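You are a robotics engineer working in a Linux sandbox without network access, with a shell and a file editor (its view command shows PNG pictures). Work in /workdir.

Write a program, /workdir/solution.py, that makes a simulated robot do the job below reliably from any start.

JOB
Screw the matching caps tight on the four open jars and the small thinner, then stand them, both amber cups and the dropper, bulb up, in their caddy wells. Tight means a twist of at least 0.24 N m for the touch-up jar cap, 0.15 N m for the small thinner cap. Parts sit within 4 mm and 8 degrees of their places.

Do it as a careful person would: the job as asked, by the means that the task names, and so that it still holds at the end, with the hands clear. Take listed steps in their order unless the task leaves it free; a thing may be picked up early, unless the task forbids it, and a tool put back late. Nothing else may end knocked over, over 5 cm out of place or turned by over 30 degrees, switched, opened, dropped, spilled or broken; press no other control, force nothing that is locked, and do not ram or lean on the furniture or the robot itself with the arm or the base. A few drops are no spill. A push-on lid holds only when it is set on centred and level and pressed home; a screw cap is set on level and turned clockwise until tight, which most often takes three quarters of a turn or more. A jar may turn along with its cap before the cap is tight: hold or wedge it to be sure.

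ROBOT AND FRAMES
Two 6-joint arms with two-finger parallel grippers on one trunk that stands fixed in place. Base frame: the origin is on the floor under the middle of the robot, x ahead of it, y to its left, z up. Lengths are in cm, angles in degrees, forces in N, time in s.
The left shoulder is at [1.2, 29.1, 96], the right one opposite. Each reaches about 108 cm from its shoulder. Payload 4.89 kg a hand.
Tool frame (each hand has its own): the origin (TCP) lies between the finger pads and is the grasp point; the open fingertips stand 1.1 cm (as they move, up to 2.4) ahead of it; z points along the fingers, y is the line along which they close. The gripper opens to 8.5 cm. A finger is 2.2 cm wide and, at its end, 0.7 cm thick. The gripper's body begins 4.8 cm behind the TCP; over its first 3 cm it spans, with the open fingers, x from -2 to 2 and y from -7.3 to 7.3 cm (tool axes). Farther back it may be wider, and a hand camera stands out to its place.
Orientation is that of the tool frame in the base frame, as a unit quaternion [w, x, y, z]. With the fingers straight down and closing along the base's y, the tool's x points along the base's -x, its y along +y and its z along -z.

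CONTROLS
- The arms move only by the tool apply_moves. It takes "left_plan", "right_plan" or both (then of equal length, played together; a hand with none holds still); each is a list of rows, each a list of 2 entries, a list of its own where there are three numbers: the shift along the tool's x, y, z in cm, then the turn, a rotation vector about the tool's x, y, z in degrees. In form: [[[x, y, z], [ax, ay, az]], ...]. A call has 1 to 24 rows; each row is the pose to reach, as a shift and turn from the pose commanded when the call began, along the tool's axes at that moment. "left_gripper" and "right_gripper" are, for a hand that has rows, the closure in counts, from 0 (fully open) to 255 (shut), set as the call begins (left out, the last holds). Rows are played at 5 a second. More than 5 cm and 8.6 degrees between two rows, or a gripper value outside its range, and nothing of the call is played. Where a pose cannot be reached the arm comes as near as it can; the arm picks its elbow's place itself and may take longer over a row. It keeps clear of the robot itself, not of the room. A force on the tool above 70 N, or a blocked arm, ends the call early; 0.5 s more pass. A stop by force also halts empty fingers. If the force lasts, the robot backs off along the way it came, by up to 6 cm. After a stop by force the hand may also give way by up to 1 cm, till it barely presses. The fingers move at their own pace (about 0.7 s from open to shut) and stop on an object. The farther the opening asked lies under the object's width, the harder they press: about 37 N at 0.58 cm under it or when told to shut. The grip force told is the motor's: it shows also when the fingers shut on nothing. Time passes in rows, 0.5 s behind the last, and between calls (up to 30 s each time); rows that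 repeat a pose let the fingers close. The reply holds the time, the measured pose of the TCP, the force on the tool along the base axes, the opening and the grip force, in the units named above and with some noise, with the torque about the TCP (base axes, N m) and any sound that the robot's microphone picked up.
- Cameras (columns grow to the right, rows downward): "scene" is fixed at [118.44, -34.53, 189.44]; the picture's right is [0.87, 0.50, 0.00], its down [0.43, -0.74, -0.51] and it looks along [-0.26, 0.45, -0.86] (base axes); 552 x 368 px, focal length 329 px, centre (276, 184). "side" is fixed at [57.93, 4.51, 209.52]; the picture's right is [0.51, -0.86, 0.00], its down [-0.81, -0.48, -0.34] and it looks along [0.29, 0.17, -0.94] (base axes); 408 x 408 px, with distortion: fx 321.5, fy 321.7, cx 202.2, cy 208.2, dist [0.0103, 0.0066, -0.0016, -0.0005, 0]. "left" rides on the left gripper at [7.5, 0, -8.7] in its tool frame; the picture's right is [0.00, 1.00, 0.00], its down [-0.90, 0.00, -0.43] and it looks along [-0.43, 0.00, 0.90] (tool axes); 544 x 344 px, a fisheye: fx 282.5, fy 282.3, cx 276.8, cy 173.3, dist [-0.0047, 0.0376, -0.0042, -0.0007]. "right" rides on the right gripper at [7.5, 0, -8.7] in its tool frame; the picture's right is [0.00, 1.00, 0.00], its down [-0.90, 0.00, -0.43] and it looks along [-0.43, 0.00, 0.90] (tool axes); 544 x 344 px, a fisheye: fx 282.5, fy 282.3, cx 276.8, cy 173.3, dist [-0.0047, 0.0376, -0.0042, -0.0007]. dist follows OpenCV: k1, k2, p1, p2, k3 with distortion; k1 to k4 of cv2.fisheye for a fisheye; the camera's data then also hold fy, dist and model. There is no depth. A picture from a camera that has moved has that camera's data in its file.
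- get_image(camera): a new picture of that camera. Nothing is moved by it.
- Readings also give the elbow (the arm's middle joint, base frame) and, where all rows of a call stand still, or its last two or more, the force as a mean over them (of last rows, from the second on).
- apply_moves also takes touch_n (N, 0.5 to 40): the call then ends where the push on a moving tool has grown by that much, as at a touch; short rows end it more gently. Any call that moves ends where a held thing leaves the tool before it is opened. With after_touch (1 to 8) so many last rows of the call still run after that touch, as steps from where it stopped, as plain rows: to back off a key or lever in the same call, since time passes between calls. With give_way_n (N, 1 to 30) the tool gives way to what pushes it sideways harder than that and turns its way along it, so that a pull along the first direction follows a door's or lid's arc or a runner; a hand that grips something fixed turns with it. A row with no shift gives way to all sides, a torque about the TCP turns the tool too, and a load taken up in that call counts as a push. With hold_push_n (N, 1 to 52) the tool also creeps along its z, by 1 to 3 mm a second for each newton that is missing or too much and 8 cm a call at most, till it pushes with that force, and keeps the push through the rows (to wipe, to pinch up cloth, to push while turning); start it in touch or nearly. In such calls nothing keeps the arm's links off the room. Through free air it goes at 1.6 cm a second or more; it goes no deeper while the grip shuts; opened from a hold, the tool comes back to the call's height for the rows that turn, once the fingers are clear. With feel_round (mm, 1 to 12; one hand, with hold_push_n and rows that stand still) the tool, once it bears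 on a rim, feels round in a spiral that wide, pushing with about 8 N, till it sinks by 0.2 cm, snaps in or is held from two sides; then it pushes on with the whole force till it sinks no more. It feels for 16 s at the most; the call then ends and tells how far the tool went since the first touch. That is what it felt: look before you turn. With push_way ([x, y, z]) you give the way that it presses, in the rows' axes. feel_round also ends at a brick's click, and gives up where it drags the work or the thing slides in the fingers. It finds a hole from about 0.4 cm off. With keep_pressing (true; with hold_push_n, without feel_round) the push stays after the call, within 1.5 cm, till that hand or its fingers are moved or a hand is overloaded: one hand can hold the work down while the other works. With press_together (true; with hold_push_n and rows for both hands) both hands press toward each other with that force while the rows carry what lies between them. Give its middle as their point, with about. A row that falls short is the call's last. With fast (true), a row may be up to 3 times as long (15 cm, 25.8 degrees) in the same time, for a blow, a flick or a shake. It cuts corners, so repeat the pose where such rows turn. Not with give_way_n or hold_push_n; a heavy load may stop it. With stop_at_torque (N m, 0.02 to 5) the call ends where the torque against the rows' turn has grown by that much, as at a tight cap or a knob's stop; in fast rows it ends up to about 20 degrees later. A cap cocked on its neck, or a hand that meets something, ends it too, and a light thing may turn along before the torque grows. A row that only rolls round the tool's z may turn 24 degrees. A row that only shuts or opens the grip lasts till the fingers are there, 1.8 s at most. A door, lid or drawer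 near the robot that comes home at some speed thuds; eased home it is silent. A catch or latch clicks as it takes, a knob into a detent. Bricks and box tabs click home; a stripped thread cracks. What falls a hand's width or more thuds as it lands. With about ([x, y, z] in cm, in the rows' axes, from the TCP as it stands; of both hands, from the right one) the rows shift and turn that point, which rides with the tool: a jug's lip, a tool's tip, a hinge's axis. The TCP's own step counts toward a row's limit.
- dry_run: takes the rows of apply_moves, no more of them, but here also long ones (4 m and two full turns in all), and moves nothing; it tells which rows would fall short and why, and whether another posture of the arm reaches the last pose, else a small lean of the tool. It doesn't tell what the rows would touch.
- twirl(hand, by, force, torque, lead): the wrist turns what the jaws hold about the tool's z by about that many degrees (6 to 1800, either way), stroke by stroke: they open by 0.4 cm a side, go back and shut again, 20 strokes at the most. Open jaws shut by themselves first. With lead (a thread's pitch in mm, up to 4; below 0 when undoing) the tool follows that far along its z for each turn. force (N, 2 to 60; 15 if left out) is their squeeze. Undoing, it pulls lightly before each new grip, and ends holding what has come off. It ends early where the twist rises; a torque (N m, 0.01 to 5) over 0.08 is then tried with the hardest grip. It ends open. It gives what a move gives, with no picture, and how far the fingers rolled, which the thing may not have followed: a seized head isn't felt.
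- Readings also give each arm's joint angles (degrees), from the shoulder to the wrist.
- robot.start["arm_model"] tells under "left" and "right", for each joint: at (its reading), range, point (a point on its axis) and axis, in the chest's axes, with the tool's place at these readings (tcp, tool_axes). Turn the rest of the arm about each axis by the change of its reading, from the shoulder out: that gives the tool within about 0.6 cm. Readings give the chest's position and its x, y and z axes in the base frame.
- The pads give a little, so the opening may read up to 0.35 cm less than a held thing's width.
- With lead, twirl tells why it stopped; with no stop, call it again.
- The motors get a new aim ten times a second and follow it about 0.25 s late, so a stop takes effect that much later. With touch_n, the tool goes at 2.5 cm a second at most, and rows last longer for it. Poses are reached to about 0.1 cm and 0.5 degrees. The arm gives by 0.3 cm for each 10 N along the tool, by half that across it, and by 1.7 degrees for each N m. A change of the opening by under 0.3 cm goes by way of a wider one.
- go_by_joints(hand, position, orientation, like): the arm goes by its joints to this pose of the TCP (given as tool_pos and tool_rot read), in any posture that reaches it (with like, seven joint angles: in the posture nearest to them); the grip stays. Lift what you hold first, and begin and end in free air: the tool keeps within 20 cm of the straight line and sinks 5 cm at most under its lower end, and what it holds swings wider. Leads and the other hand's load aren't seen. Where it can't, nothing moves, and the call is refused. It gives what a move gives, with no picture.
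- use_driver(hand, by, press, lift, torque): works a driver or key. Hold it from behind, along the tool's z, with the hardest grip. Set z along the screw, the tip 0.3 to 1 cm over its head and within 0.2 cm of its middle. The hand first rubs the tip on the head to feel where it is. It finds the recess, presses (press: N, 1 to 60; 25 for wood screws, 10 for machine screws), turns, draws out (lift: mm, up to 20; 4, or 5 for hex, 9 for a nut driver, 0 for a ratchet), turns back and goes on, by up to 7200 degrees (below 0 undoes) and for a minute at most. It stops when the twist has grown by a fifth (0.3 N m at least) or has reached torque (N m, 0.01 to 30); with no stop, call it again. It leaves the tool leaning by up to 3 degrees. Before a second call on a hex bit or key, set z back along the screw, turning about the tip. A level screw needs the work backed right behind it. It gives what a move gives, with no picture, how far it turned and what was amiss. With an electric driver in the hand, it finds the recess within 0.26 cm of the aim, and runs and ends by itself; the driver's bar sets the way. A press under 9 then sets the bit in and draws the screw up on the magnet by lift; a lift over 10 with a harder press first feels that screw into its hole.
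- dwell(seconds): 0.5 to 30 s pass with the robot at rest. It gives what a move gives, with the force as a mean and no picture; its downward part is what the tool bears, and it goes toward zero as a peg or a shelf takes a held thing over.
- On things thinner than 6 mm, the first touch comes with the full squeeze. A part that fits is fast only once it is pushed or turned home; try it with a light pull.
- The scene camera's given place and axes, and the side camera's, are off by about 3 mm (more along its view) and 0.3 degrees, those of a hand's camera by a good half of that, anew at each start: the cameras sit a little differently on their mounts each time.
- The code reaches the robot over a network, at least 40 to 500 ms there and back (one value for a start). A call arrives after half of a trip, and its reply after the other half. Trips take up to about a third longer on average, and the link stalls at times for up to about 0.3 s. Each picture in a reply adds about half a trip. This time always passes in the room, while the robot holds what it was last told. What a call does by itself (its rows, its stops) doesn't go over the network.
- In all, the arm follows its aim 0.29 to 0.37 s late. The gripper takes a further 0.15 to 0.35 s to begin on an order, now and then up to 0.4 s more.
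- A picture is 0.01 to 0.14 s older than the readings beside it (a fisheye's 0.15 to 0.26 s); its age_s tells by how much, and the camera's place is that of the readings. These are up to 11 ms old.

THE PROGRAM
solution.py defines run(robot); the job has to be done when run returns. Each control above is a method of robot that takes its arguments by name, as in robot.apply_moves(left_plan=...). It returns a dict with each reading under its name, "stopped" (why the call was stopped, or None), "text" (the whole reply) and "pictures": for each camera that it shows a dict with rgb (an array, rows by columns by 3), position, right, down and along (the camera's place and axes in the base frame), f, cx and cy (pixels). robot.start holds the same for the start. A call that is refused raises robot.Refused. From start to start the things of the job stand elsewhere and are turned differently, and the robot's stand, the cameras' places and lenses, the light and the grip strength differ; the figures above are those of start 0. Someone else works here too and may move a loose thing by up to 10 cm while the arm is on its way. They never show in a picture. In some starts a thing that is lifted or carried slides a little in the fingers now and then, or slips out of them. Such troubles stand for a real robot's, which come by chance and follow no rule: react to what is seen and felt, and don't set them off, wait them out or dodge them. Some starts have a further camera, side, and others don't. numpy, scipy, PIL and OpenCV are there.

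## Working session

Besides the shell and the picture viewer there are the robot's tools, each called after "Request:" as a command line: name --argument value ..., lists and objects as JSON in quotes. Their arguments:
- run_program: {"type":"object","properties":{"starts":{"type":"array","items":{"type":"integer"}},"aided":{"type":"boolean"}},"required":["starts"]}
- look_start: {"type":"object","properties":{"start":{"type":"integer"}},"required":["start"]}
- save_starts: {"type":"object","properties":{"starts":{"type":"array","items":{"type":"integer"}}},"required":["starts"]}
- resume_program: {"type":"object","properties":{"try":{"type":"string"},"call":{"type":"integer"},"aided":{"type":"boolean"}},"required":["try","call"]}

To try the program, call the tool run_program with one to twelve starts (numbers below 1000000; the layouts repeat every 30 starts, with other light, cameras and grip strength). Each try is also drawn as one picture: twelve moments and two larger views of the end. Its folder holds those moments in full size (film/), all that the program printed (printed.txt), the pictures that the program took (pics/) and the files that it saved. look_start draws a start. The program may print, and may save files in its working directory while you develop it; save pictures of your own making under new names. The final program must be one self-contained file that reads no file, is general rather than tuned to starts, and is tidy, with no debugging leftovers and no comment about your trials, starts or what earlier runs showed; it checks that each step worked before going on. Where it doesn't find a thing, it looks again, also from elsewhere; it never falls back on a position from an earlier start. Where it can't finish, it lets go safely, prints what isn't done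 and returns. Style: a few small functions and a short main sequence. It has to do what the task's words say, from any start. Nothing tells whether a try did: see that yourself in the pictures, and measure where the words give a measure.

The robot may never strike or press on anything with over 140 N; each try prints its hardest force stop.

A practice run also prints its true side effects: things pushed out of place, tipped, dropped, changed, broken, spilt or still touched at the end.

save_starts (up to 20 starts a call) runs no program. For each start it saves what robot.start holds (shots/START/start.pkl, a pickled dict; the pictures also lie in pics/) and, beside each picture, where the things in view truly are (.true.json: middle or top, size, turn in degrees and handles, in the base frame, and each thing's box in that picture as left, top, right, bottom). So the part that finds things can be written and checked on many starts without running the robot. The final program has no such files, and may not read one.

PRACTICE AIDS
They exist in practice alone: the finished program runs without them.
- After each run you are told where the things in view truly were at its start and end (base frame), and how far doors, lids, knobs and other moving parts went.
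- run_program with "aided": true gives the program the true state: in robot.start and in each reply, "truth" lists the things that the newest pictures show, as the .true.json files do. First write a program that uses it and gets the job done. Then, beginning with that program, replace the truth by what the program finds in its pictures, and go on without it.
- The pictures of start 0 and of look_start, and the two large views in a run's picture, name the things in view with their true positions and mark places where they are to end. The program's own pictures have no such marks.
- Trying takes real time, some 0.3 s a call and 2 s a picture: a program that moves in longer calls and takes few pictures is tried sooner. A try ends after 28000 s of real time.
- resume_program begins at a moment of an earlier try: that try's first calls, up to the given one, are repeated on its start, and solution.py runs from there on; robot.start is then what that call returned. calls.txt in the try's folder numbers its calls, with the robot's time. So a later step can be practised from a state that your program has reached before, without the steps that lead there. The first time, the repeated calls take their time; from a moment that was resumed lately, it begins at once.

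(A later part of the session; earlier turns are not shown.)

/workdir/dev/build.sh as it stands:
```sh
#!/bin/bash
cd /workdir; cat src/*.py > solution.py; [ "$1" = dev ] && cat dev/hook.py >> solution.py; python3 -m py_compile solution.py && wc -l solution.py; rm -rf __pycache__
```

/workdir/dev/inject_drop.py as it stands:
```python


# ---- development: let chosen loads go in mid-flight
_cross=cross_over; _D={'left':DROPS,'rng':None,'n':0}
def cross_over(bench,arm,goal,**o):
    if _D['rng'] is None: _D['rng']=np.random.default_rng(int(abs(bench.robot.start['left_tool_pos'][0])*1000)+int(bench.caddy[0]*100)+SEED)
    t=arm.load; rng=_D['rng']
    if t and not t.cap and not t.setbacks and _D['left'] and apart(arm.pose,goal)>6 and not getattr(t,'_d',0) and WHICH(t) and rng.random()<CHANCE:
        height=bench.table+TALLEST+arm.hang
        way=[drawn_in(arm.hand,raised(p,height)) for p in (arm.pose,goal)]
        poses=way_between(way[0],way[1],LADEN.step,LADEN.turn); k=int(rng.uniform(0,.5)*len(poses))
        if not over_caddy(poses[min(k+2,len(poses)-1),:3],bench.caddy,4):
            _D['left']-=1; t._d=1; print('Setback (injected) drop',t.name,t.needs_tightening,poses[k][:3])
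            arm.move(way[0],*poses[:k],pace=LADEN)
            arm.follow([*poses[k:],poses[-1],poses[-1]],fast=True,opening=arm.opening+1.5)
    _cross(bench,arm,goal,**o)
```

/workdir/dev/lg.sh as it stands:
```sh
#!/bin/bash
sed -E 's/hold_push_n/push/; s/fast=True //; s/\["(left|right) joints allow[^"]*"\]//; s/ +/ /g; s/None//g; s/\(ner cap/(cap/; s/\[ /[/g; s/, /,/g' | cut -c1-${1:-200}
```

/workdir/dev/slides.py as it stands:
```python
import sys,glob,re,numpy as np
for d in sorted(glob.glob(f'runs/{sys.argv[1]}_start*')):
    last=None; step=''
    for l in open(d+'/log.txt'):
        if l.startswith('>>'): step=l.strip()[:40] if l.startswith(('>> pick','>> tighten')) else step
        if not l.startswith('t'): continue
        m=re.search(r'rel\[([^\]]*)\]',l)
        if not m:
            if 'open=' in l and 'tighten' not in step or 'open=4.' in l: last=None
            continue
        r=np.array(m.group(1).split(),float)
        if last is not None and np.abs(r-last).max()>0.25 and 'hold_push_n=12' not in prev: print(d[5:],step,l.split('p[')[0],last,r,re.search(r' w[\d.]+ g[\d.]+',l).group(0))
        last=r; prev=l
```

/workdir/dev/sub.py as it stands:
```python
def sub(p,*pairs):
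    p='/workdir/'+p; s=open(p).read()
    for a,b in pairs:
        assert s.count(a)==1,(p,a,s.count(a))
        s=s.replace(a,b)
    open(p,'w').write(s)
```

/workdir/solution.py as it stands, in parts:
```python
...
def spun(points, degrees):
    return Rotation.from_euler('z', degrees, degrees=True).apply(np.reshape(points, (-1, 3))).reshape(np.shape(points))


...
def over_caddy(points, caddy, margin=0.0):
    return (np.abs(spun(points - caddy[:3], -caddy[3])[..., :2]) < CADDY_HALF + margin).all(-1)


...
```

Request:
run_program --starts '[20,24,3]' --aided true

```text
start 20: the program ran to its end; ended at 1061 s after 572 calls; force stops 0; side effects: none; picture: runs/020_start20/film.png
truly, at the start (base frame, cm): paint caddy middle [85.9, 10.0, 75.2], turned -104.0 degrees; touch-up jar middle [81.7, 36.4, 76.4], turned 83.0 degrees; touch-up jar middle [75.7, 36.0, 76.4], turned -68.0 degrees; touch-up jar middle [72.8, 30.0, 76.4], turned -176.0 degrees; touch-up jar middle [94.5, 32.4, 76.4], turned -27.0 degrees; small thinner bottle middle [92.7, 25.7, 78.8], turned 22.0 degrees; amber measuring cup middle [89.7, -6.1, 75.9], turned -92.0 degrees; amber measuring cup middle [86.0, -20.5, 75.9], turned -146.0 degrees; paint dropper middle [73.5, 8.2, 74.5], turned -5.0 degrees; touch-up jar cap middle [81.5, -8.7, 74.8], turned 49.0 degrees; touch-up jar cap middle [78.8, -16.6, 74.8], turned 18.0 degrees; touch-up jar cap middle [89.8, -13.7, 74.8], turned -177.0 degrees; touch-up jar cap middle [72.9, -19.9, 74.8], turned 73.0 degrees; small thinner cap middle [72.0, -7.2, 74.8], turned -144.0 degrees
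truly, at the end (base frame, cm): paint caddy middle [85.9, 9.9, 75.2], turned -104.0 degrees; touch-up jar middle [85.4, 17.4, 77.0], turned -82.0 degrees; touch-up jar middle [84.1, 12.8, 77.0], turned -4.0 degrees; touch-up jar middle [82.8, 8.2, 77.0], turned -117.0 degrees; touch-up jar middle [81.8, 3.5, 77.0], turned 52.0 degrees; small thinner bottle middle [90.3, 15.9, 79.4], turned 161.0 degrees; amber measuring cup middle [87.7, 5.2, 76.5], turned -81.0 degrees; amber measuring cup middle [89.0, 10.3, 76.5], turned 173.0 degrees; paint dropper middle [86.7, 0.8, 79.9], turned 42.0 degrees; touch-up jar cap middle [85.4, 17.4, 78.9], turned -8.0 degrees; touch-up jar cap middle [84.1, 12.8, 79.0], turned -171.0 degrees; touch-up jar cap middle [82.8, 8.2, 78.9], turned -55.0 degrees; touch-up jar cap middle [81.8, 3.5, 79.0], turned -61.0 degrees; small thinner cap middle [90.3, 15.9, 83.7], turned 100.0 degrees
truly, parts that move: kitchen scale tare button slides from 0 (shut) to 2 (open) mm: -0 at the start, -0 to -0 on the way, -0 at the end
Setback: the fingers did not close on the first cup.
clock 1061.2 surveys 3 dabs 21 twists ['0.27', '0.48', '0.51', '0.4', '0.42']

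start 24: the program ran to its end; ended at 1078 s after 621 calls; force stops 0; side effects: none; picture: runs/020_start24/film.png
truly, at the start (base frame, cm): paint caddy middle [80.3, 2.8, 75.2], turned -88.0 degrees; touch-up jar middle [69.5, 23.5, 76.4], turned 180.0 degrees; touch-up jar middle [68.3, 35.9, 76.4], turned -79.0 degrees; touch-up jar middle [78.9, 20.5, 76.4], turned -43.0 degrees; touch-up jar middle [81.7, 30.8, 76.4], turned -155.0 degrees; small thinner bottle middle [92.6, -3.2, 78.8], turned 180.0 degrees; amber measuring cup middle [82.0, -14.0, 75.9], turned -98.0 degrees; amber measuring cup middle [75.2, -25.5, 75.9], turned -118.0 degrees; paint dropper middle [68.5, 3.2, 74.5], turned -5.0 degrees; touch-up jar cap middle [69.8, -11.7, 74.8], turned 28.0 degrees; touch-up jar cap middle [69.3, 16.7, 74.8], turned -61.0 degrees; touch-up jar cap middle [84.9, -26.6, 74.8], turned -47.0 degrees; touch-up jar cap middle [75.4, -18.6, 74.8], turned 103.0 degrees; small thinner cap middle [67.7, -18.8, 74.8], turned 156.0 degrees; art brush middle [94.0, 12.0, 74.5], turned -82.0 degrees
truly, at the end (base frame, cm): paint caddy middle [80.3, 2.8, 75.2], turned -88.0 degrees; touch-up jar middle [77.7, 9.8, 77.0], turned -56.0 degrees; touch-up jar middle [77.8, 5.2, 77.0], turned 8.0 degrees; touch-up jar middle [78.0, 0.3, 77.0], turned 13.0 degrees; touch-up jar middle [78.1, -4.7, 77.0], turned -8.0 degrees; small thinner bottle middle [82.9, 9.8, 79.4], turned -24.0 degrees; amber measuring cup middle [83.3, -1.4, 76.5], turned -90.0 degrees; amber measuring cup middle [83.1, 4.1, 76.5], turned -55.0 degrees; paint dropper middle [73.5, -4.5, 74.5], turned -5.0 degrees; touch-up jar cap middle [77.7, 9.8, 78.9], turned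 -151.0 degrees; touch-up jar cap middle [77.8, 5.2, 79.0], turned 173.0 degrees; touch-up jar cap middle [78.0, 0.3, 78.9], turned 123.0 degrees; touch-up jar cap middle [78.1, -4.7, 79.0], turned 83.0 degrees; small thinner cap middle [82.9, 9.8, 83.7], turned 38.0 degrees
truly, parts that move: kitchen scale tare button slides from 0 (shut) to 2 (open) mm: -0 at the start, -0 to -0 on the way, -0 at the end
Setback (injected) drop dropper False [ 73.73 -12.14  89.55]
Setback: the dropper slipped out of the fingers.
Setback: no hand gets at the dropper.
Setback: no hand gets at the dropper.
Setback: no hand gets at the dropper.
Setback: no hand gets at the dropper.
Not done: the dropper does not stand upright in its well.
clock 1078.2 surveys 6 dabs 13 twists ['0.37', '0.27', '0.58', '0.65', '0.39']

start 3: the program ran to its end; ended at 1907 s after 933 calls; force stops 0; side effects: none; picture: runs/020_start3/film.png
truly, at the start (base frame, cm): paint caddy middle [89.0, 15.7, 75.2], turned -101.0 degrees; touch-up jar middle [80.5, 46.4, 76.4], turned -107.0 degrees; touch-up jar middle [83.2, 31.9, 76.4], turned -26.0 degrees; touch-up jar middle [83.2, 39.8, 76.4], turned 39.0 degrees; touch-up jar middle [96.8, 44.6, 76.4], turned 47.0 degrees; small thinner bottle middle [90.2, 36.0, 78.8], turned 141.0 degrees; amber measuring cup middle [81.5, 0.1, 75.9], turned 116.0 degrees; amber measuring cup middle [91.3, -8.6, 75.9], turned -81.0 degrees; paint dropper middle [78.5, 13.2, 74.5], turned -5.0 degrees; touch-up jar cap middle [80.5, -8.4, 74.8], turned -2.0 degrees; touch-up jar cap middle [79.8, -16.6, 74.8], turned -117.0 degrees; touch-up jar cap middle [91.6, 0.9, 74.8], turned -162.0 degrees; touch-up jar cap middle [93.1, -18.4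, 74.8], turned 172.0 degrees; small thinner cap middle [87.0, -17.2, 74.8], turned 72.0 degrees
truly, at the end (base frame, cm): paint caddy middle [89.0, 15.7, 75.2], turned -101.0 degrees; touch-up jar middle [88.0, 23.4, 77.0], turned 86.0 degrees; touch-up jar middle [87.1, 18.5, 77.0], turned 76.0 degrees; touch-up jar middle [63.6, 7.4, 1.7], turned -45.0 degrees; touch-up jar middle [73.5, 1.6, 1.7], turned 137.0 degrees; small thinner bottle middle [93.1, 22.0, 79.4], turned -14.0 degrees; amber measuring cup middle [92.0, 16.2, 76.5], turned 67.0 degrees; amber measuring cup middle [90.9, 11.1, 76.5], turned -115.0 degrees; paint dropper middle [90.1, 6.9, 79.9], turned 52.0 degrees; touch-up jar cap middle [88.0, 23.4, 78.9], turned -30.0 degrees; touch-up jar cap middle [87.1, 18.5, 79.0], turned 101.0 degrees; touch-up jar cap middle [62.3, 6.0, 1.7], turned -42.0 degrees; touch-up jar cap middle [74.8, 3.0, 1.7], turned -43.0 degrees; small thinner cap middle [93.1, 22.0, 83.7], turned 28.0 degrees
truly, parts that move: kitchen scale tare button slides from 0 (shut) to 2 (open) mm: -0 at the start, -0 to -0 on the way, -0 at the end
Setback (injected) drop red jar False [67.95 11.91 99.74]
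Setback: the red jar slipped out of the fingers.
Setback: the red jar is not to be seen.
Setback: the red jar is not to be seen.
Setback: the red jar is not to be seen.
Setback: the red jar is not to be seen.
Setback (injected) drop thinner True [79.65 23.72 99.92]
Setback: the thinner slipped out of the fingers.
Setback (injected) drop blue jar False [ 68.95  11.45 100.14]
Setback: the blue jar slipped out of the fingers.
Setback: the blue jar is not to be seen.
Setback: the blue jar is not to be seen.
Setback: the blue jar is not to be seen.
Setback: the blue jar is not to be seen.
Not done: the blue jar does not stand upright in its well.
Not done: the red jar does not stand upright in its well.
clock 1906.7 surveys 15 dabs 24 twists ['0.49', '0.37', '0.25', '0.47', '0.4']
```

```bash
cd /workdir && n=$(grep -n "drop thinner" runs/020_start3/log.txt | cut -d: -f1); sed -n "$n,+85p" runs/020_start3/log.txt | grep -v "SHOT\|fast=True n" | cut -c1-330 | dev/lg.sh 330 | head -60; grep -h "sight_fallen\|ways_to_lie" runs/020_start3/log.txt | cut -c1-250 | head -20
```

```text
Setback (injected) drop thinner True [79.65 23.72 99.92]
t720.7 l open=4.5 n12 p[66.08 7.92 102.5 141.57 -0.1 ] F[0.0,0.1,-0.7] M[-0.03,0.01,0.0] w4.47 g0.0 ['heard: thud'] [(jar [63.9 7.5 1.7] -43.0 89) (jar cap [62.6 6.0 1.7] -39.0 89)]
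Setback: the thinner slipped out of the fingers.
<< calibrate (array([88.94,15.71,76.42,-11.04]),(array([88.99,15.69,76.39,-10.99]),{'left': array([-0.06,-0.39,-0.07,-0.64,0.09,0.04]),'right': array([0.11,-0.26,0.02,-0.26,-0.34,-0.25])},np.int64(77))) cpu3.1
<< sight_dropper (array([78.43,9.2 ,73.99]),np.float64(89.3919217412888)) cpu1.5
<< shows_at ('red jar',False,(0.58,np.float64(2.55),array([0.18,0.23]))) cpu0.3
<< ways_to_lie [(-0.027,array([85.39,31.59]),24),(-0.038,array([59.59,11.79]),204),(-0.044,array([61.69,17.79]),192),(-0.047,array([55.09,9.99]),24)] cpu89.2
<< ways_to_lie [(-0.011,array([85.19,31.39]),220)] cpu2.5
<< ways_to_lie [(-0.031,array([59.89,11.89]),200)] cpu2.4
<< ways_to_lie [(-0.105,array([61.39,17.69]),192)] cpu2.5
<< ways_to_lie [(-0.037,array([55.09,10.09]),20)] cpu2.4
<< sight_fallen ('red jar',(,),) cpu99.0
<< ways_to_lie [(0.166,array([88.09,34.29]),216),(0.121,array([82.09,28.59]),48),(0.096,array([78.49,26.79]),36),(0.077,array([107.29,4.89]),12)] cpu110.1
<< ways_to_lie [(0.21,array([88.09,34.29]),220)] cpu3.5
<< ways_to_lie [(0.13,array([81.99,28.49]),48)] cpu3.4
<< ways_to_lie [(0.121,array([78.79,26.49]),40)] cpu3.4
<< ways_to_lie [(0.076,array([107.29,4.89]),12)] cpu3.7
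<< sight_fallen ('thinner',(array([88.09,34.29,73.99]),np.float64(219.9999999999875)),('thi cap',array([-0.01,-0.01]))) cpu124.1
<< survey [('first cup',array([91.19,-8.71]),False),('second cup',array([81.39,0.09]),False),('dropper',array([78.43,9.2 ]),False),('blue jar',array([96.59,44.49]),False),('red jar',,np.False_),('silver jar',array([87.59,-2.31]),False),('black jar',array([80.39,46.29]),False),('thinner',array([8
>> stand_up ('thinner',array([88.09,34.29,73.99]),np.float64(219.9999999999875))
>> pick_up ('thinner','left tilt 0 head -140 cost 0.0')
<< ways_to_lie [(0.192,array([87.94,34.29]),222)] cpu1.2
<< ways_to_lie [(0.211,array([88.04,34.19]),220)] cpu1.9
<< sight_fallen ('thinner',(array([88.04,34.19,73.99]),np.float64(219.9999999999875)),('thi cap',array([-0.06,-0.11]))) cpu3.0
>> grasp thinner
t793.9 l open=4.4 n3 p[88.05 34.15 88.38 -140.23 -0.04] F[0.7,0.8,0.5] M[0.01,-0.06,0.01] w4.4 g0.1 [(thi bottle [84.8 31.4 76.0] -47.0 91) (thi cap [88.1 34.3 76.0] 132.0 91)]
t796.8 l touch_n=4 n3 p[88.05 34.29 83.19 -139.76 0.08] F[0.2,0.0,0.7] M[0.0,0.02,-0.02] w4.4 g0.0 [(thi bottle [84.8 31.4 76.0] -47.0 91) (thi cap [88.1 34.3 76.0] 132.0 91)]
t799.2 l touch_n=4 n5 p[88.01 34.17 79. -139.76 0.08] F[-0.7,0.1,-0.3] M[0.03,-0.01,0.0] w4.4 g0.1 [(thi bottle [84.8 31.4 76.0] -47.0 91) (thi cap [88.1 34.3 76.0] 132.0 91)]
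t801.4 l touch_n=4 n7 p[88.04 34.22 77.12 -140.27 0.14] F[-0.2,-1.1,0.2] M[0.03,-0.02,0.0] w4.4 g0.1 [(thi bottle [84.8 31.4 76.0] -47.0 91) (thi cap [88.1 34.3 76.0] 132.0 91)]
t802.9 l open=0.0 n1 p[88.04 34.21 77.12 -140.27 0.14] F[0.5,0.5,0.8] M[-0.01,-0.02,-0.02] w3.04 g42.5 [(thi bottle [84.8 31.4 76.0] -47.0 91) (thi cap [88.1 34.3 76.0] 132.0 91)]
t804.3 l n3 p[88.07 34.22 83.13 -140.27 0.08] F[0.1,0.1,-0.4] M[0.02,-0.01,0.01] w3.04 g42.8 rel[0.1 -0. 1.2] [(thi bottle [84.8 31.4 82.0] -47.0 91) (thi cap [88.1 34.3 81.9] 132.0 91)]
>> set_down ('thinner',array([87.49,33.68,77.12,90. ,0. ]))
t812.5 l touch_n=4 n4 p[87.49 33.67 82.1 90.08 0.32] F[-0.3,-1.3,-0.4] M[-0.03,0.04,-0.03] w3.04 g42.4 rel[0.1 -0. 1.2] [(thi bottle [87.4 38.0 81.0] -176.0 91) (thi cap [87.5 33.6 80.9] 3.0 91)]
t814.9 l touch_n=4 n5 p[87.5 33.67 77.97 90.16 -0.08] F[0.5,0.2,-1.6] M[-0.02,0.01,-0.01] w3.04 g42.8 rel[0.1 -0. 1.2] [(thi bottle [87.4 38.0 76.8] -177.0 91) (thi cap [87.5 33.6 76.8] 2.0 91)]
t816.7 l touch_n=4 n7 p[87.51 33.68 77.13 90.16 0. ] F[-0.8,-0.1,1.7] M[0.04,-0.01,0.0] w3.04 g42.9 rel[0.1 0. 1.1] stopped in row 6 (left hand): the force on the tool changed by as much as was asked; the commanded pose now lies on the row's line [(thi bottle [87.4 38.0 76.0] -177.0 91) (thi cap [87.5 33.6 76.0] 2.0 91)]
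t818.5 l open=3.4 n4 p[87.51 33.68 77.13 90.16 0. ] F[-0.8,0.0,-0.7] M[0.02,0.01,0.01] w3.35 g0.0 [(thi bottle [87.4 38.0 76.0] -177.0 91) (thi cap [87.5 33.6 76.0] 2.0 91)]
t819.9 l open=4.4 n1 p[87.51 33.68 77.13 90.16 0. ] F[-0.7,0.0,0.3] M[0.02,-0.02,-0.04] w4.46 g0.1 [(thi bottle [87.4 38.0 76.0] -177.0 91) (thi cap [87.5 33.6 76.0] 2.0 91)]
t821.2 l n3 p[87.42 33.77 83.14 90.16 -0.08] F[0.5,-1.2,0.0] M[-0.01,-0.01,0.0] w4.46 g0.0 [(thi bottle [87.4 38.0 76.0] -177.0 91) (thi cap [87.5 33.6 76.0] 2.0 91)]
>> pick_up ('thinner','left tilt -45 head -90 cost 1.6')
<< ways_to_lie [(0.151,array([87.35,33.54]),90)] cpu1.2
<< ways_to_lie [(0.137,array([87.45,33.54]),92)] cpu1.9
<< sight_fallen ('thinner',(array([87.45,33.54,73.99]),np.float64(91.99999999999477)),('thi cap',array([-0.05,-0.06]))) cpu3.1
>> grasp thinner
t829.8 l open=4.4 n5 p[87.53 32.58 88.31 -87.88 -44.83] F[0.0,-0.7,-0.4] M[0.01,0.0,0.0] w4.46 g0.1 [(thi bottle [87.4 38.0 76.0] -177.0 91) (thi cap [87.5 33.6 76.0] 2.0 91)]
t832.5 l touch_n=4 n3 p[87.46 32.69 83.26 -88.29 -45.15] F[0.1,0.1,0.4] M[-0.03,0.0,-0.06] w4.46 g0.0 [(thi bottle [87.4 38.0 76.0] -177.0 91) (thi cap [87.5 33.6 76.0] 2.0 91)]
t835.0 l touch_n=4 n5 p[87.46 32.56 79.06 -87.74 -45.08] F[-0.3,-0.6,-0.5] M[-0.02,0.01,0.0] w4.46 g0.1 [(thi bottle [87.4 38.0 76.0] -177.0 91) (thi cap [87.5 33.6 76.0] 2.0 91)]
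t837.2 l touch_n=4 n7 p[87.48 32.71 77.2 -88.25 -45.08] F[-0.3,0.9,0.4] M[0.0,0.01,0.01] w4.46 g0.0 [(thi bottle [87.4 38.0 76.0] -177.0 91) (thi cap [87.5 33.6 76.0] 2.0 91)]
t838.7 l open=0.0 n1 p[87.48 32.7 77.19 -88.25 -45.08] F[0.0,-0.5,-0.2] M[-0.01,0.01,0.01] w3.01 g42.8 [(thi bottle [87.4 38.0 76.0] -177.0 91) (thi cap [87.5 33.6 76.0] 2.0 91)]
t840.1 l n3 p[87.52 32.74 83.16 -88.29 -45. ] F[0.8,-0.8,0.3] M[-0.07,-0.02,0.02] w3.01 g42.4 rel[-0.2 0. 1.6] [(thi bottle [87.5 38.1 82.0] -177.0 91) (thi cap [87.5 33.7 81.9] 2.0 91)]
>> set_down ('thinner',array([86.26,33.61,83.91,3.59,46. ]))
<< ways_to_lie [(-0.041, array([59.92, 10.3 ]), 204), (-0.048, array([ 80.02, -25.1 ]), 12), (-0.049, array([ 67.12, -20.6 ]), 264), (-0.058, array([54.82,  8.2 ]), 24)] cpu86.9
<< ways_to_lie [(-0.013, array([60.12, 10.3 ]), 200)] cpu2.7
<< ways_to_lie [(-0.035, array([ 80.22, -25.  ]), 16)] cpu2.7
<< ways_to_lie [(-0.038, array([ 66.92, -20.3 ]), 268)] cpu2.7
<< ways_to_lie [(-0.038, array([54.92,  8.4 ]), 20)] cpu2.6
<< sight_fallen ('red jar', (None, None), None) cpu97.6
<< ways_to_lie [(-0.033, array([ 71.27, -19.98]), 96), (-0.039, array([55.37,  7.02]), 12), (-0.041, array([60.77,  8.22]), 192), (-0.044, array([ 70.97, -16.08]), 180)] cpu84.7
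<< ways_to_lie [(-0.018, array([ 71.27, -19.88]), 92)] cpu2.7
<< ways_to_lie [(-0.026, array([55.47,  6.92]), 16)] cpu2.8
<< ways_to_lie [(-0.038, array([60.77,  8.22]), 192)] cpu2.8
<< ways_to_lie [(-0.048, array([ 71.07, -16.08]), 180)] cpu2.8
<< sight_fallen ('red jar', (None, None), None) cpu95.9
<< ways_to_lie [(-0.035, array([60.45, 11.2 ]), 204), (-0.042, array([ 69.45, -30.5 ]), 96), (-0.043, array([ 93.45, -22.1 ]), 180), (-0.045, array([ 69.15, -27.2 ]), 276)] cpu92.1
<< ways_to_lie [(-0.029, array([59.95, 10.8 ]), 20)] cpu2.7
<< ways_to_lie [(-0.036, array([ 69.55, -30.6 ]), 96)] cpu2.6
<< ways_to_lie [(-0.019, array([ 93.35, -22.2 ]), 180)] cpu2.7
<< ways_to_lie [(-0.046, array([ 69.15, -27.1 ]), 276)] cpu2.8
<< sight_fallen ('red jar', (None, None), None) cpu102.9
<< ways_to_lie [(-0.026, array([57.2 ,  9.12]), 204), (-0.041, array([ 69.2 , -22.98]), 12), (-0.052, array([ 65.6 , -21.18]), 264), (-0.06, array([71.6 , 47.22]), 96)] cpu89.4
<< ways_to_lie [(-0.007, array([56.6 ,  8.82]), 200)] cpu2.6
```

View /workdir/runs/020_start24/film.png

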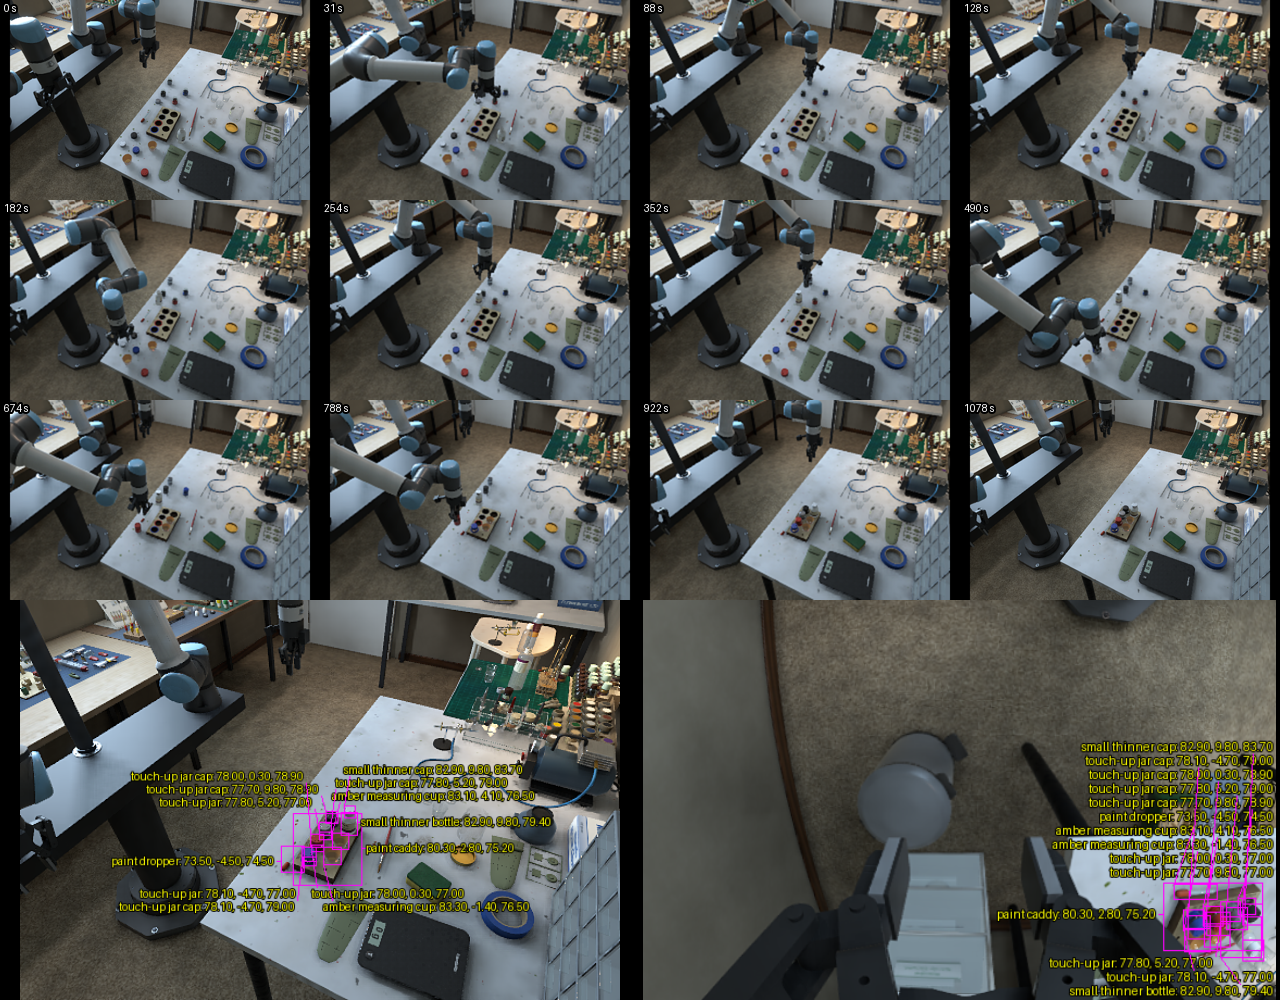

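```bash
cd /workdir && python3 - <<'EOF'
import sys; sys.path.insert(0,'dev')
from sub import sub
sub('dev/inject_drop.py',("        if not over_caddy(poses[min(k+2,len(poses)-1),:3],bench.caddy,4):","""        at=poses[min(k+2,len(poses)-1),:3]; own=spun(at-bench.caddy[:3],-((bench.caddy[3]+90)%180-90))
        if not over_caddy(at,bench.caddy,4) and own[0]>-7 and own[1]>-24:"""))
EOF
dev/build.sh dev; echo "DROPS,SEED,CHANCE,WHICH=3,0,0.6,lambda t:t.shape in (CUP,CAPPED_JAR)" >> solution.py; cat dev/inject_drop.py >> solution.py; python3 -m py_compile solution.py; rm -rf __pycache__; python3 dev/slides.py 020 | cut -c1-300 | head -20
```

```text
1445 solution.py
```

Request:
run_program --starts '[1,4,9,13]' --aided true

```text
start 1: the program ran to its end; ended at 971 s after 530 calls; force stops 0; side effects: none; picture: runs/021_start1/film.png
truly, at the start (base frame, cm): paint caddy middle [74.9, 0.3, 75.2], turned -136.0 degrees; touch-up jar middle [101.6, 17.0, 76.4], turned -161.0 degrees; touch-up jar middle [83.3, 17.1, 76.4], turned 120.0 degrees; touch-up jar middle [96.6, 11.0, 76.4], turned 165.0 degrees; touch-up jar middle [88.9, 21.0, 76.4], turned 125.0 degrees; small thinner bottle middle [91.4, 6.2, 78.8], turned -53.0 degrees; amber measuring cup middle [67.6, -15.3, 75.9], turned -96.0 degrees; amber measuring cup middle [62.6, -22.1, 75.9], turned -135.0 degrees; paint dropper middle [68.4, 6.9, 74.5], turned -50.0 degrees; touch-up jar cap middle [77.3, -12.0, 74.8], turned 73.0 degrees; touch-up jar cap middle [53.7, -19.0, 74.8], turned -42.0 degrees; touch-up jar cap middle [59.1, -4.8, 74.8], turned -125.0 degrees; touch-up jar cap middle [64.1, -9.1, 74.8], turned 80.0 degrees; small thinner cap middle [59.1, -13.1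, 74.8], turned 26.0 degrees; kitchen scale tare button middle [74.8, -33.8, 75.9], slid to -0.0 (shut 0.0, open 0.2); left model wing middle [71.6, -24.9, 74.7], turned -135.0 degrees
truly, at the end (base frame, cm): paint caddy middle [74.9, 0.3, 75.2], turned -136.0 degrees; touch-up jar middle [78.4, 6.9, 77.0], turned 25.0 degrees; touch-up jar middle [74.8, 3.7, 77.0], turned -56.0 degrees; touch-up jar middle [71.4, 0.2, 77.0], turned -163.0 degrees; touch-up jar middle [68.1, -3.1, 77.0], turned -130.0 degrees; small thinner bottle middle [81.8, 3.0, 79.4], turned 88.0 degrees; amber measuring cup middle [77.8, -1.0, 76.5], turned -54.0 degrees; amber measuring cup middle [73.9, -4.7, 76.5], turned -121.0 degrees; paint dropper middle [70.8, -7.5, 79.9], turned 40.0 degrees; touch-up jar cap middle [78.4, 6.9, 78.9], turned -24.0 degrees; touch-up jar cap middle [74.8, 3.7, 79.0], turned -139.0 degrees; touch-up jar cap middle [71.4, 0.2, 78.9], turned 28.0 degrees; touch-up jar cap middle [68.1, -3.1, 79.0], turned 6.0 degrees; small thinner cap middle [81.8, 3.0, 83.7], turned -120.0 degrees; kitchen scale tare button middle [74.8, -33.8, 75.9], slid to -0.0 (shut 0.0, open 0.2); left model wing middle [71.6, -24.9, 74.7], turned -135.0 degrees
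truly, parts that move: kitchen scale tare button slides from 0 (shut) to 2 (open) mm: -0 at the start, -0 to -0 on the way, -0 at the end
clock 970.7 surveys 2 dabs 20 twists ['0.26', '0.40', '0.39', '0.4', '0.42']

start 4: the program ran to its end; ended at 1423 s after 708 calls; force stops 0; side effects: none; picture: runs/021_start4/film.png
truly, at the start (base frame, cm): paint caddy middle [90.3, 4.8, 75.2], turned -94.0 degrees; touch-up jar middle [84.6, 31.9, 76.4], turned -103.0 degrees; touch-up jar middle [92.8, 19.6, 76.4], turned 96.0 degrees; touch-up jar middle [78.5, 16.1, 76.4], turned 49.0 degrees; touch-up jar middle [78.0, 25.5, 76.4], turned -63.0 degrees; small thinner bottle middle [86.2, 22.3, 78.8], turned -131.0 degrees; amber measuring cup middle [94.7, -16.1, 75.9], turned -79.0 degrees; amber measuring cup middle [90.1, -25.4, 75.9], turned 14.0 degrees; paint dropper middle [78.5, 3.2, 74.5], turned -5.0 degrees; touch-up jar cap middle [85.5, -16.9, 74.8], turned -175.0 degrees; touch-up jar cap middle [79.2, -10.3, 74.8], turned -77.0 degrees; touch-up jar cap middle [78.4, -16.4, 74.8], turned -160.0 degrees; touch-up jar cap middle [89.2, -9.3, 74.8], turned 89.0 degrees; small thinner cap middle [79.2, -26.0, 74.8], turned -86.0 degrees
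truly, at the end (base frame, cm): paint caddy middle [90.3, 4.8, 75.2], turned -94.0 degrees; touch-up jar middle [88.5, 12.2, 77.0], turned 3.0 degrees; touch-up jar middle [88.2, 7.4, 77.0], turned -176.0 degrees; touch-up jar middle [87.9, 2.7, 77.0], turned 144.0 degrees; touch-up jar middle [87.5, -2.3, 77.0], turned 76.0 degrees; small thinner bottle middle [93.6, 11.6, 79.4], turned 7.0 degrees; amber measuring cup middle [92.8, 0.4, 76.5], turned -113.0 degrees; amber measuring cup middle [93.6, -47.5, 1.8], turned -81.0 degrees; paint dropper middle [92.6, -3.8, 79.9], turned 38.0 degrees; touch-up jar cap middle [88.5, 12.2, 78.9], turned 31.0 degrees; touch-up jar cap middle [88.2, 7.4, 79.0], turned 98.0 degrees; touch-up jar cap middle [87.9, 2.7, 78.9], turned -2.0 degrees; touch-up jar cap middle [87.5, -2.3, 79.0], turned -83.0 degrees; small thinner cap middle [93.6, 11.6, 83.7], turned 67.0 degrees
truly, parts that move: kitchen scale tare button slides from 0 (shut) to 2 (open) mm: -0 at the start, -0 to -0 on the way, -0 at the end
Setback (injected) drop first cup False [ 90.64 -17.97  91.83]
Setback: the first cup slipped out of the fingers.
Setback: the second cup is not to be seen.
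Setback: no hand gets at the second cup.
Setback: no hand gets at the second cup.
Setback: the second cup is not to be seen.
Setback: no hand gets at the second cup.
Not done: the second cup does not stand upright in its well.
clock 1423.1 surveys 8 dabs 20 twists ['0.41', '0.4', '0.40', '0.25', '0.79']

start 9: the program ran to its end; ended at 1152 s after 520 calls; force stops 0; side effects: none; picture: runs/021_start9/film.png
truly, at the start (base frame, cm): paint caddy middle [78.9, 9.3, 75.2], turned -101.0 degrees; touch-up jar middle [67.0, 34.9, 76.4], turned 110.0 degrees; touch-up jar middle [74.0, 37.8, 76.4], turned -125.0 degrees; touch-up jar middle [67.1, 19.4, 76.4], turned -144.0 degrees; touch-up jar middle [77.2, 26.6, 76.4], turned -158.0 degrees; small thinner bottle middle [86.8, 32.3, 78.8], turned 1.0 degrees; amber measuring cup middle [84.1, -8.0, 75.9], turned 66.0 degrees; amber measuring cup middle [82.5, -15.5, 75.9], turned -108.0 degrees; paint dropper middle [68.5, 8.2, 74.5], turned -5.0 degrees; touch-up jar cap middle [73.2, -12.1, 74.8], turned -99.0 degrees; touch-up jar cap middle [76.4, -5.2, 74.8], turned 6.0 degrees; touch-up jar cap middle [82.2, -22.6, 74.8], turned 109.0 degrees; touch-up jar cap middle [75.3, -20.3, 74.8], turned -46.0 degrees; small thinner cap middle [66.8, -17.0, 74.8], turned -165.0 degrees; left model wing middle [93.2, -12.0, 74.7], turned -90.0 degrees; kitchen scale tare button middle [101.8, -16.1, 75.9], slid to -0.0 (shut 0.0, open 0.2)
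truly, at the end (base frame, cm): paint caddy middle [79.0, 9.3, 75.2], turned -101.0 degrees; touch-up jar middle [78.0, 16.8, 77.0], turned 171.0 degrees; touch-up jar middle [77.1, 12.1, 77.0], turned -49.0 degrees; touch-up jar middle [76.0, 7.4, 77.0], turned 87.0 degrees; touch-up jar middle [75.1, 2.6, 77.0], turned -34.0 degrees; small thinner bottle middle [83.1, 15.5, 79.4], turned 130.0 degrees; amber measuring cup middle [81.1, 4.7, 76.5], turned 60.0 degrees; amber measuring cup middle [82.0, 9.9, 76.5], turned -161.0 degrees; paint dropper middle [80.1, 0.5, 79.9], turned 43.0 degrees; touch-up jar cap middle [78.0, 16.8, 78.9], turned 72.0 degrees; touch-up jar cap middle [77.1, 12.1, 79.0], turned -128.0 degrees; touch-up jar cap middle [76.0, 7.4, 78.9], turned 147.0 degrees; touch-up jar cap middle [75.1, 2.6, 79.0], turned -161.0 degrees; small thinner cap middle [83.1, 15.5, 83.7], turned 86.0 degrees
truly, parts that move: kitchen scale tare button slides from 0 (shut) to 2 (open) mm: -0 at the start, -0 to -0 on the way, -0 at the end
Setback: the fingers did not close on the blue cap.
clock 1151.4 surveys 3 dabs 15 twists ['0.38', '0.51', '0.42', '0.38', '0.26']

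start 13: the program ran to its end; ended at 1297 s after 651 calls; force stops 0; side effects: none; picture: runs/021_start13/film.png
truly, at the start (base frame, cm): paint caddy middle [88.8, 13.0, 75.2], turned -90.0 degrees; touch-up jar middle [79.5, 28.2, 76.4], turned 108.0 degrees; touch-up jar middle [86.6, 29.3, 76.4], turned 66.0 degrees; touch-up jar middle [87.0, 39.7, 76.4], turned -108.0 degrees; touch-up jar middle [93.4, 35.6, 76.4], turned 100.0 degrees; small thinner bottle middle [95.5, 28.8, 78.8], turned 95.0 degrees; amber measuring cup middle [87.3, -2.1, 75.9], turned -121.0 degrees; amber measuring cup middle [101.9, 6.9, 75.9], turned 94.0 degrees; paint dropper middle [78.5, 13.2, 74.5], turned -5.0 degrees; touch-up jar cap middle [98.3, 17.1, 74.8], turned 29.0 degrees; touch-up jar cap middle [94.5, -12.8, 74.8], turned 74.0 degrees; touch-up jar cap middle [87.5, -13.8, 74.8], turned -69.0 degrees; touch-up jar cap middle [81.3, -16.1, 74.8], turned -23.0 degrees; small thinner cap middle [81.5, -9.6, 74.8], turned 9.0 degrees
truly, at the end (base frame, cm): paint caddy middle [88.8, 13.0, 75.2], turned -90.0 degrees; touch-up jar middle [86.4, 20.2, 77.0], turned -17.0 degrees; touch-up jar middle [86.5, 15.4, 77.0], turned 153.0 degrees; touch-up jar middle [86.6, 10.5, 77.0], turned -23.0 degrees; touch-up jar middle [86.5, 5.8, 77.0], turned -54.0 degrees; small thinner bottle middle [91.8, 20.0, 79.4], turned -123.0 degrees; amber measuring cup middle [91.7, 14.2, 76.5], turned -155.0 degrees; amber measuring cup middle [91.5, 8.9, 76.5], turned 49.0 degrees; paint dropper middle [91.7, 4.7, 79.9], turned 44.0 degrees; touch-up jar cap middle [86.4, 20.2, 78.9], turned -30.0 degrees; touch-up jar cap middle [86.5, 15.4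, 79.0], turned -1.0 degrees; touch-up jar cap middle [86.6, 10.5, 78.9], turned 5.0 degrees; touch-up jar cap middle [86.5, 5.8, 79.0], turned -44.0 degrees; small thinner cap middle [91.8, 20.0, 83.7], turned -44.0 degrees
truly, parts that move: kitchen scale tare button slides from 0 (shut) to 2 (open) mm: -0 at the start, -0 to -0 on the way, -0 at the end
Setback (injected) drop blue jar False [79.61 21.71 96.97]
Setback: the blue jar slipped out of the fingers.
clock 1297.2 surveys 4 dabs 25 twists ['0.38', '0.24', '0.38', '0.39', '0.74']
```

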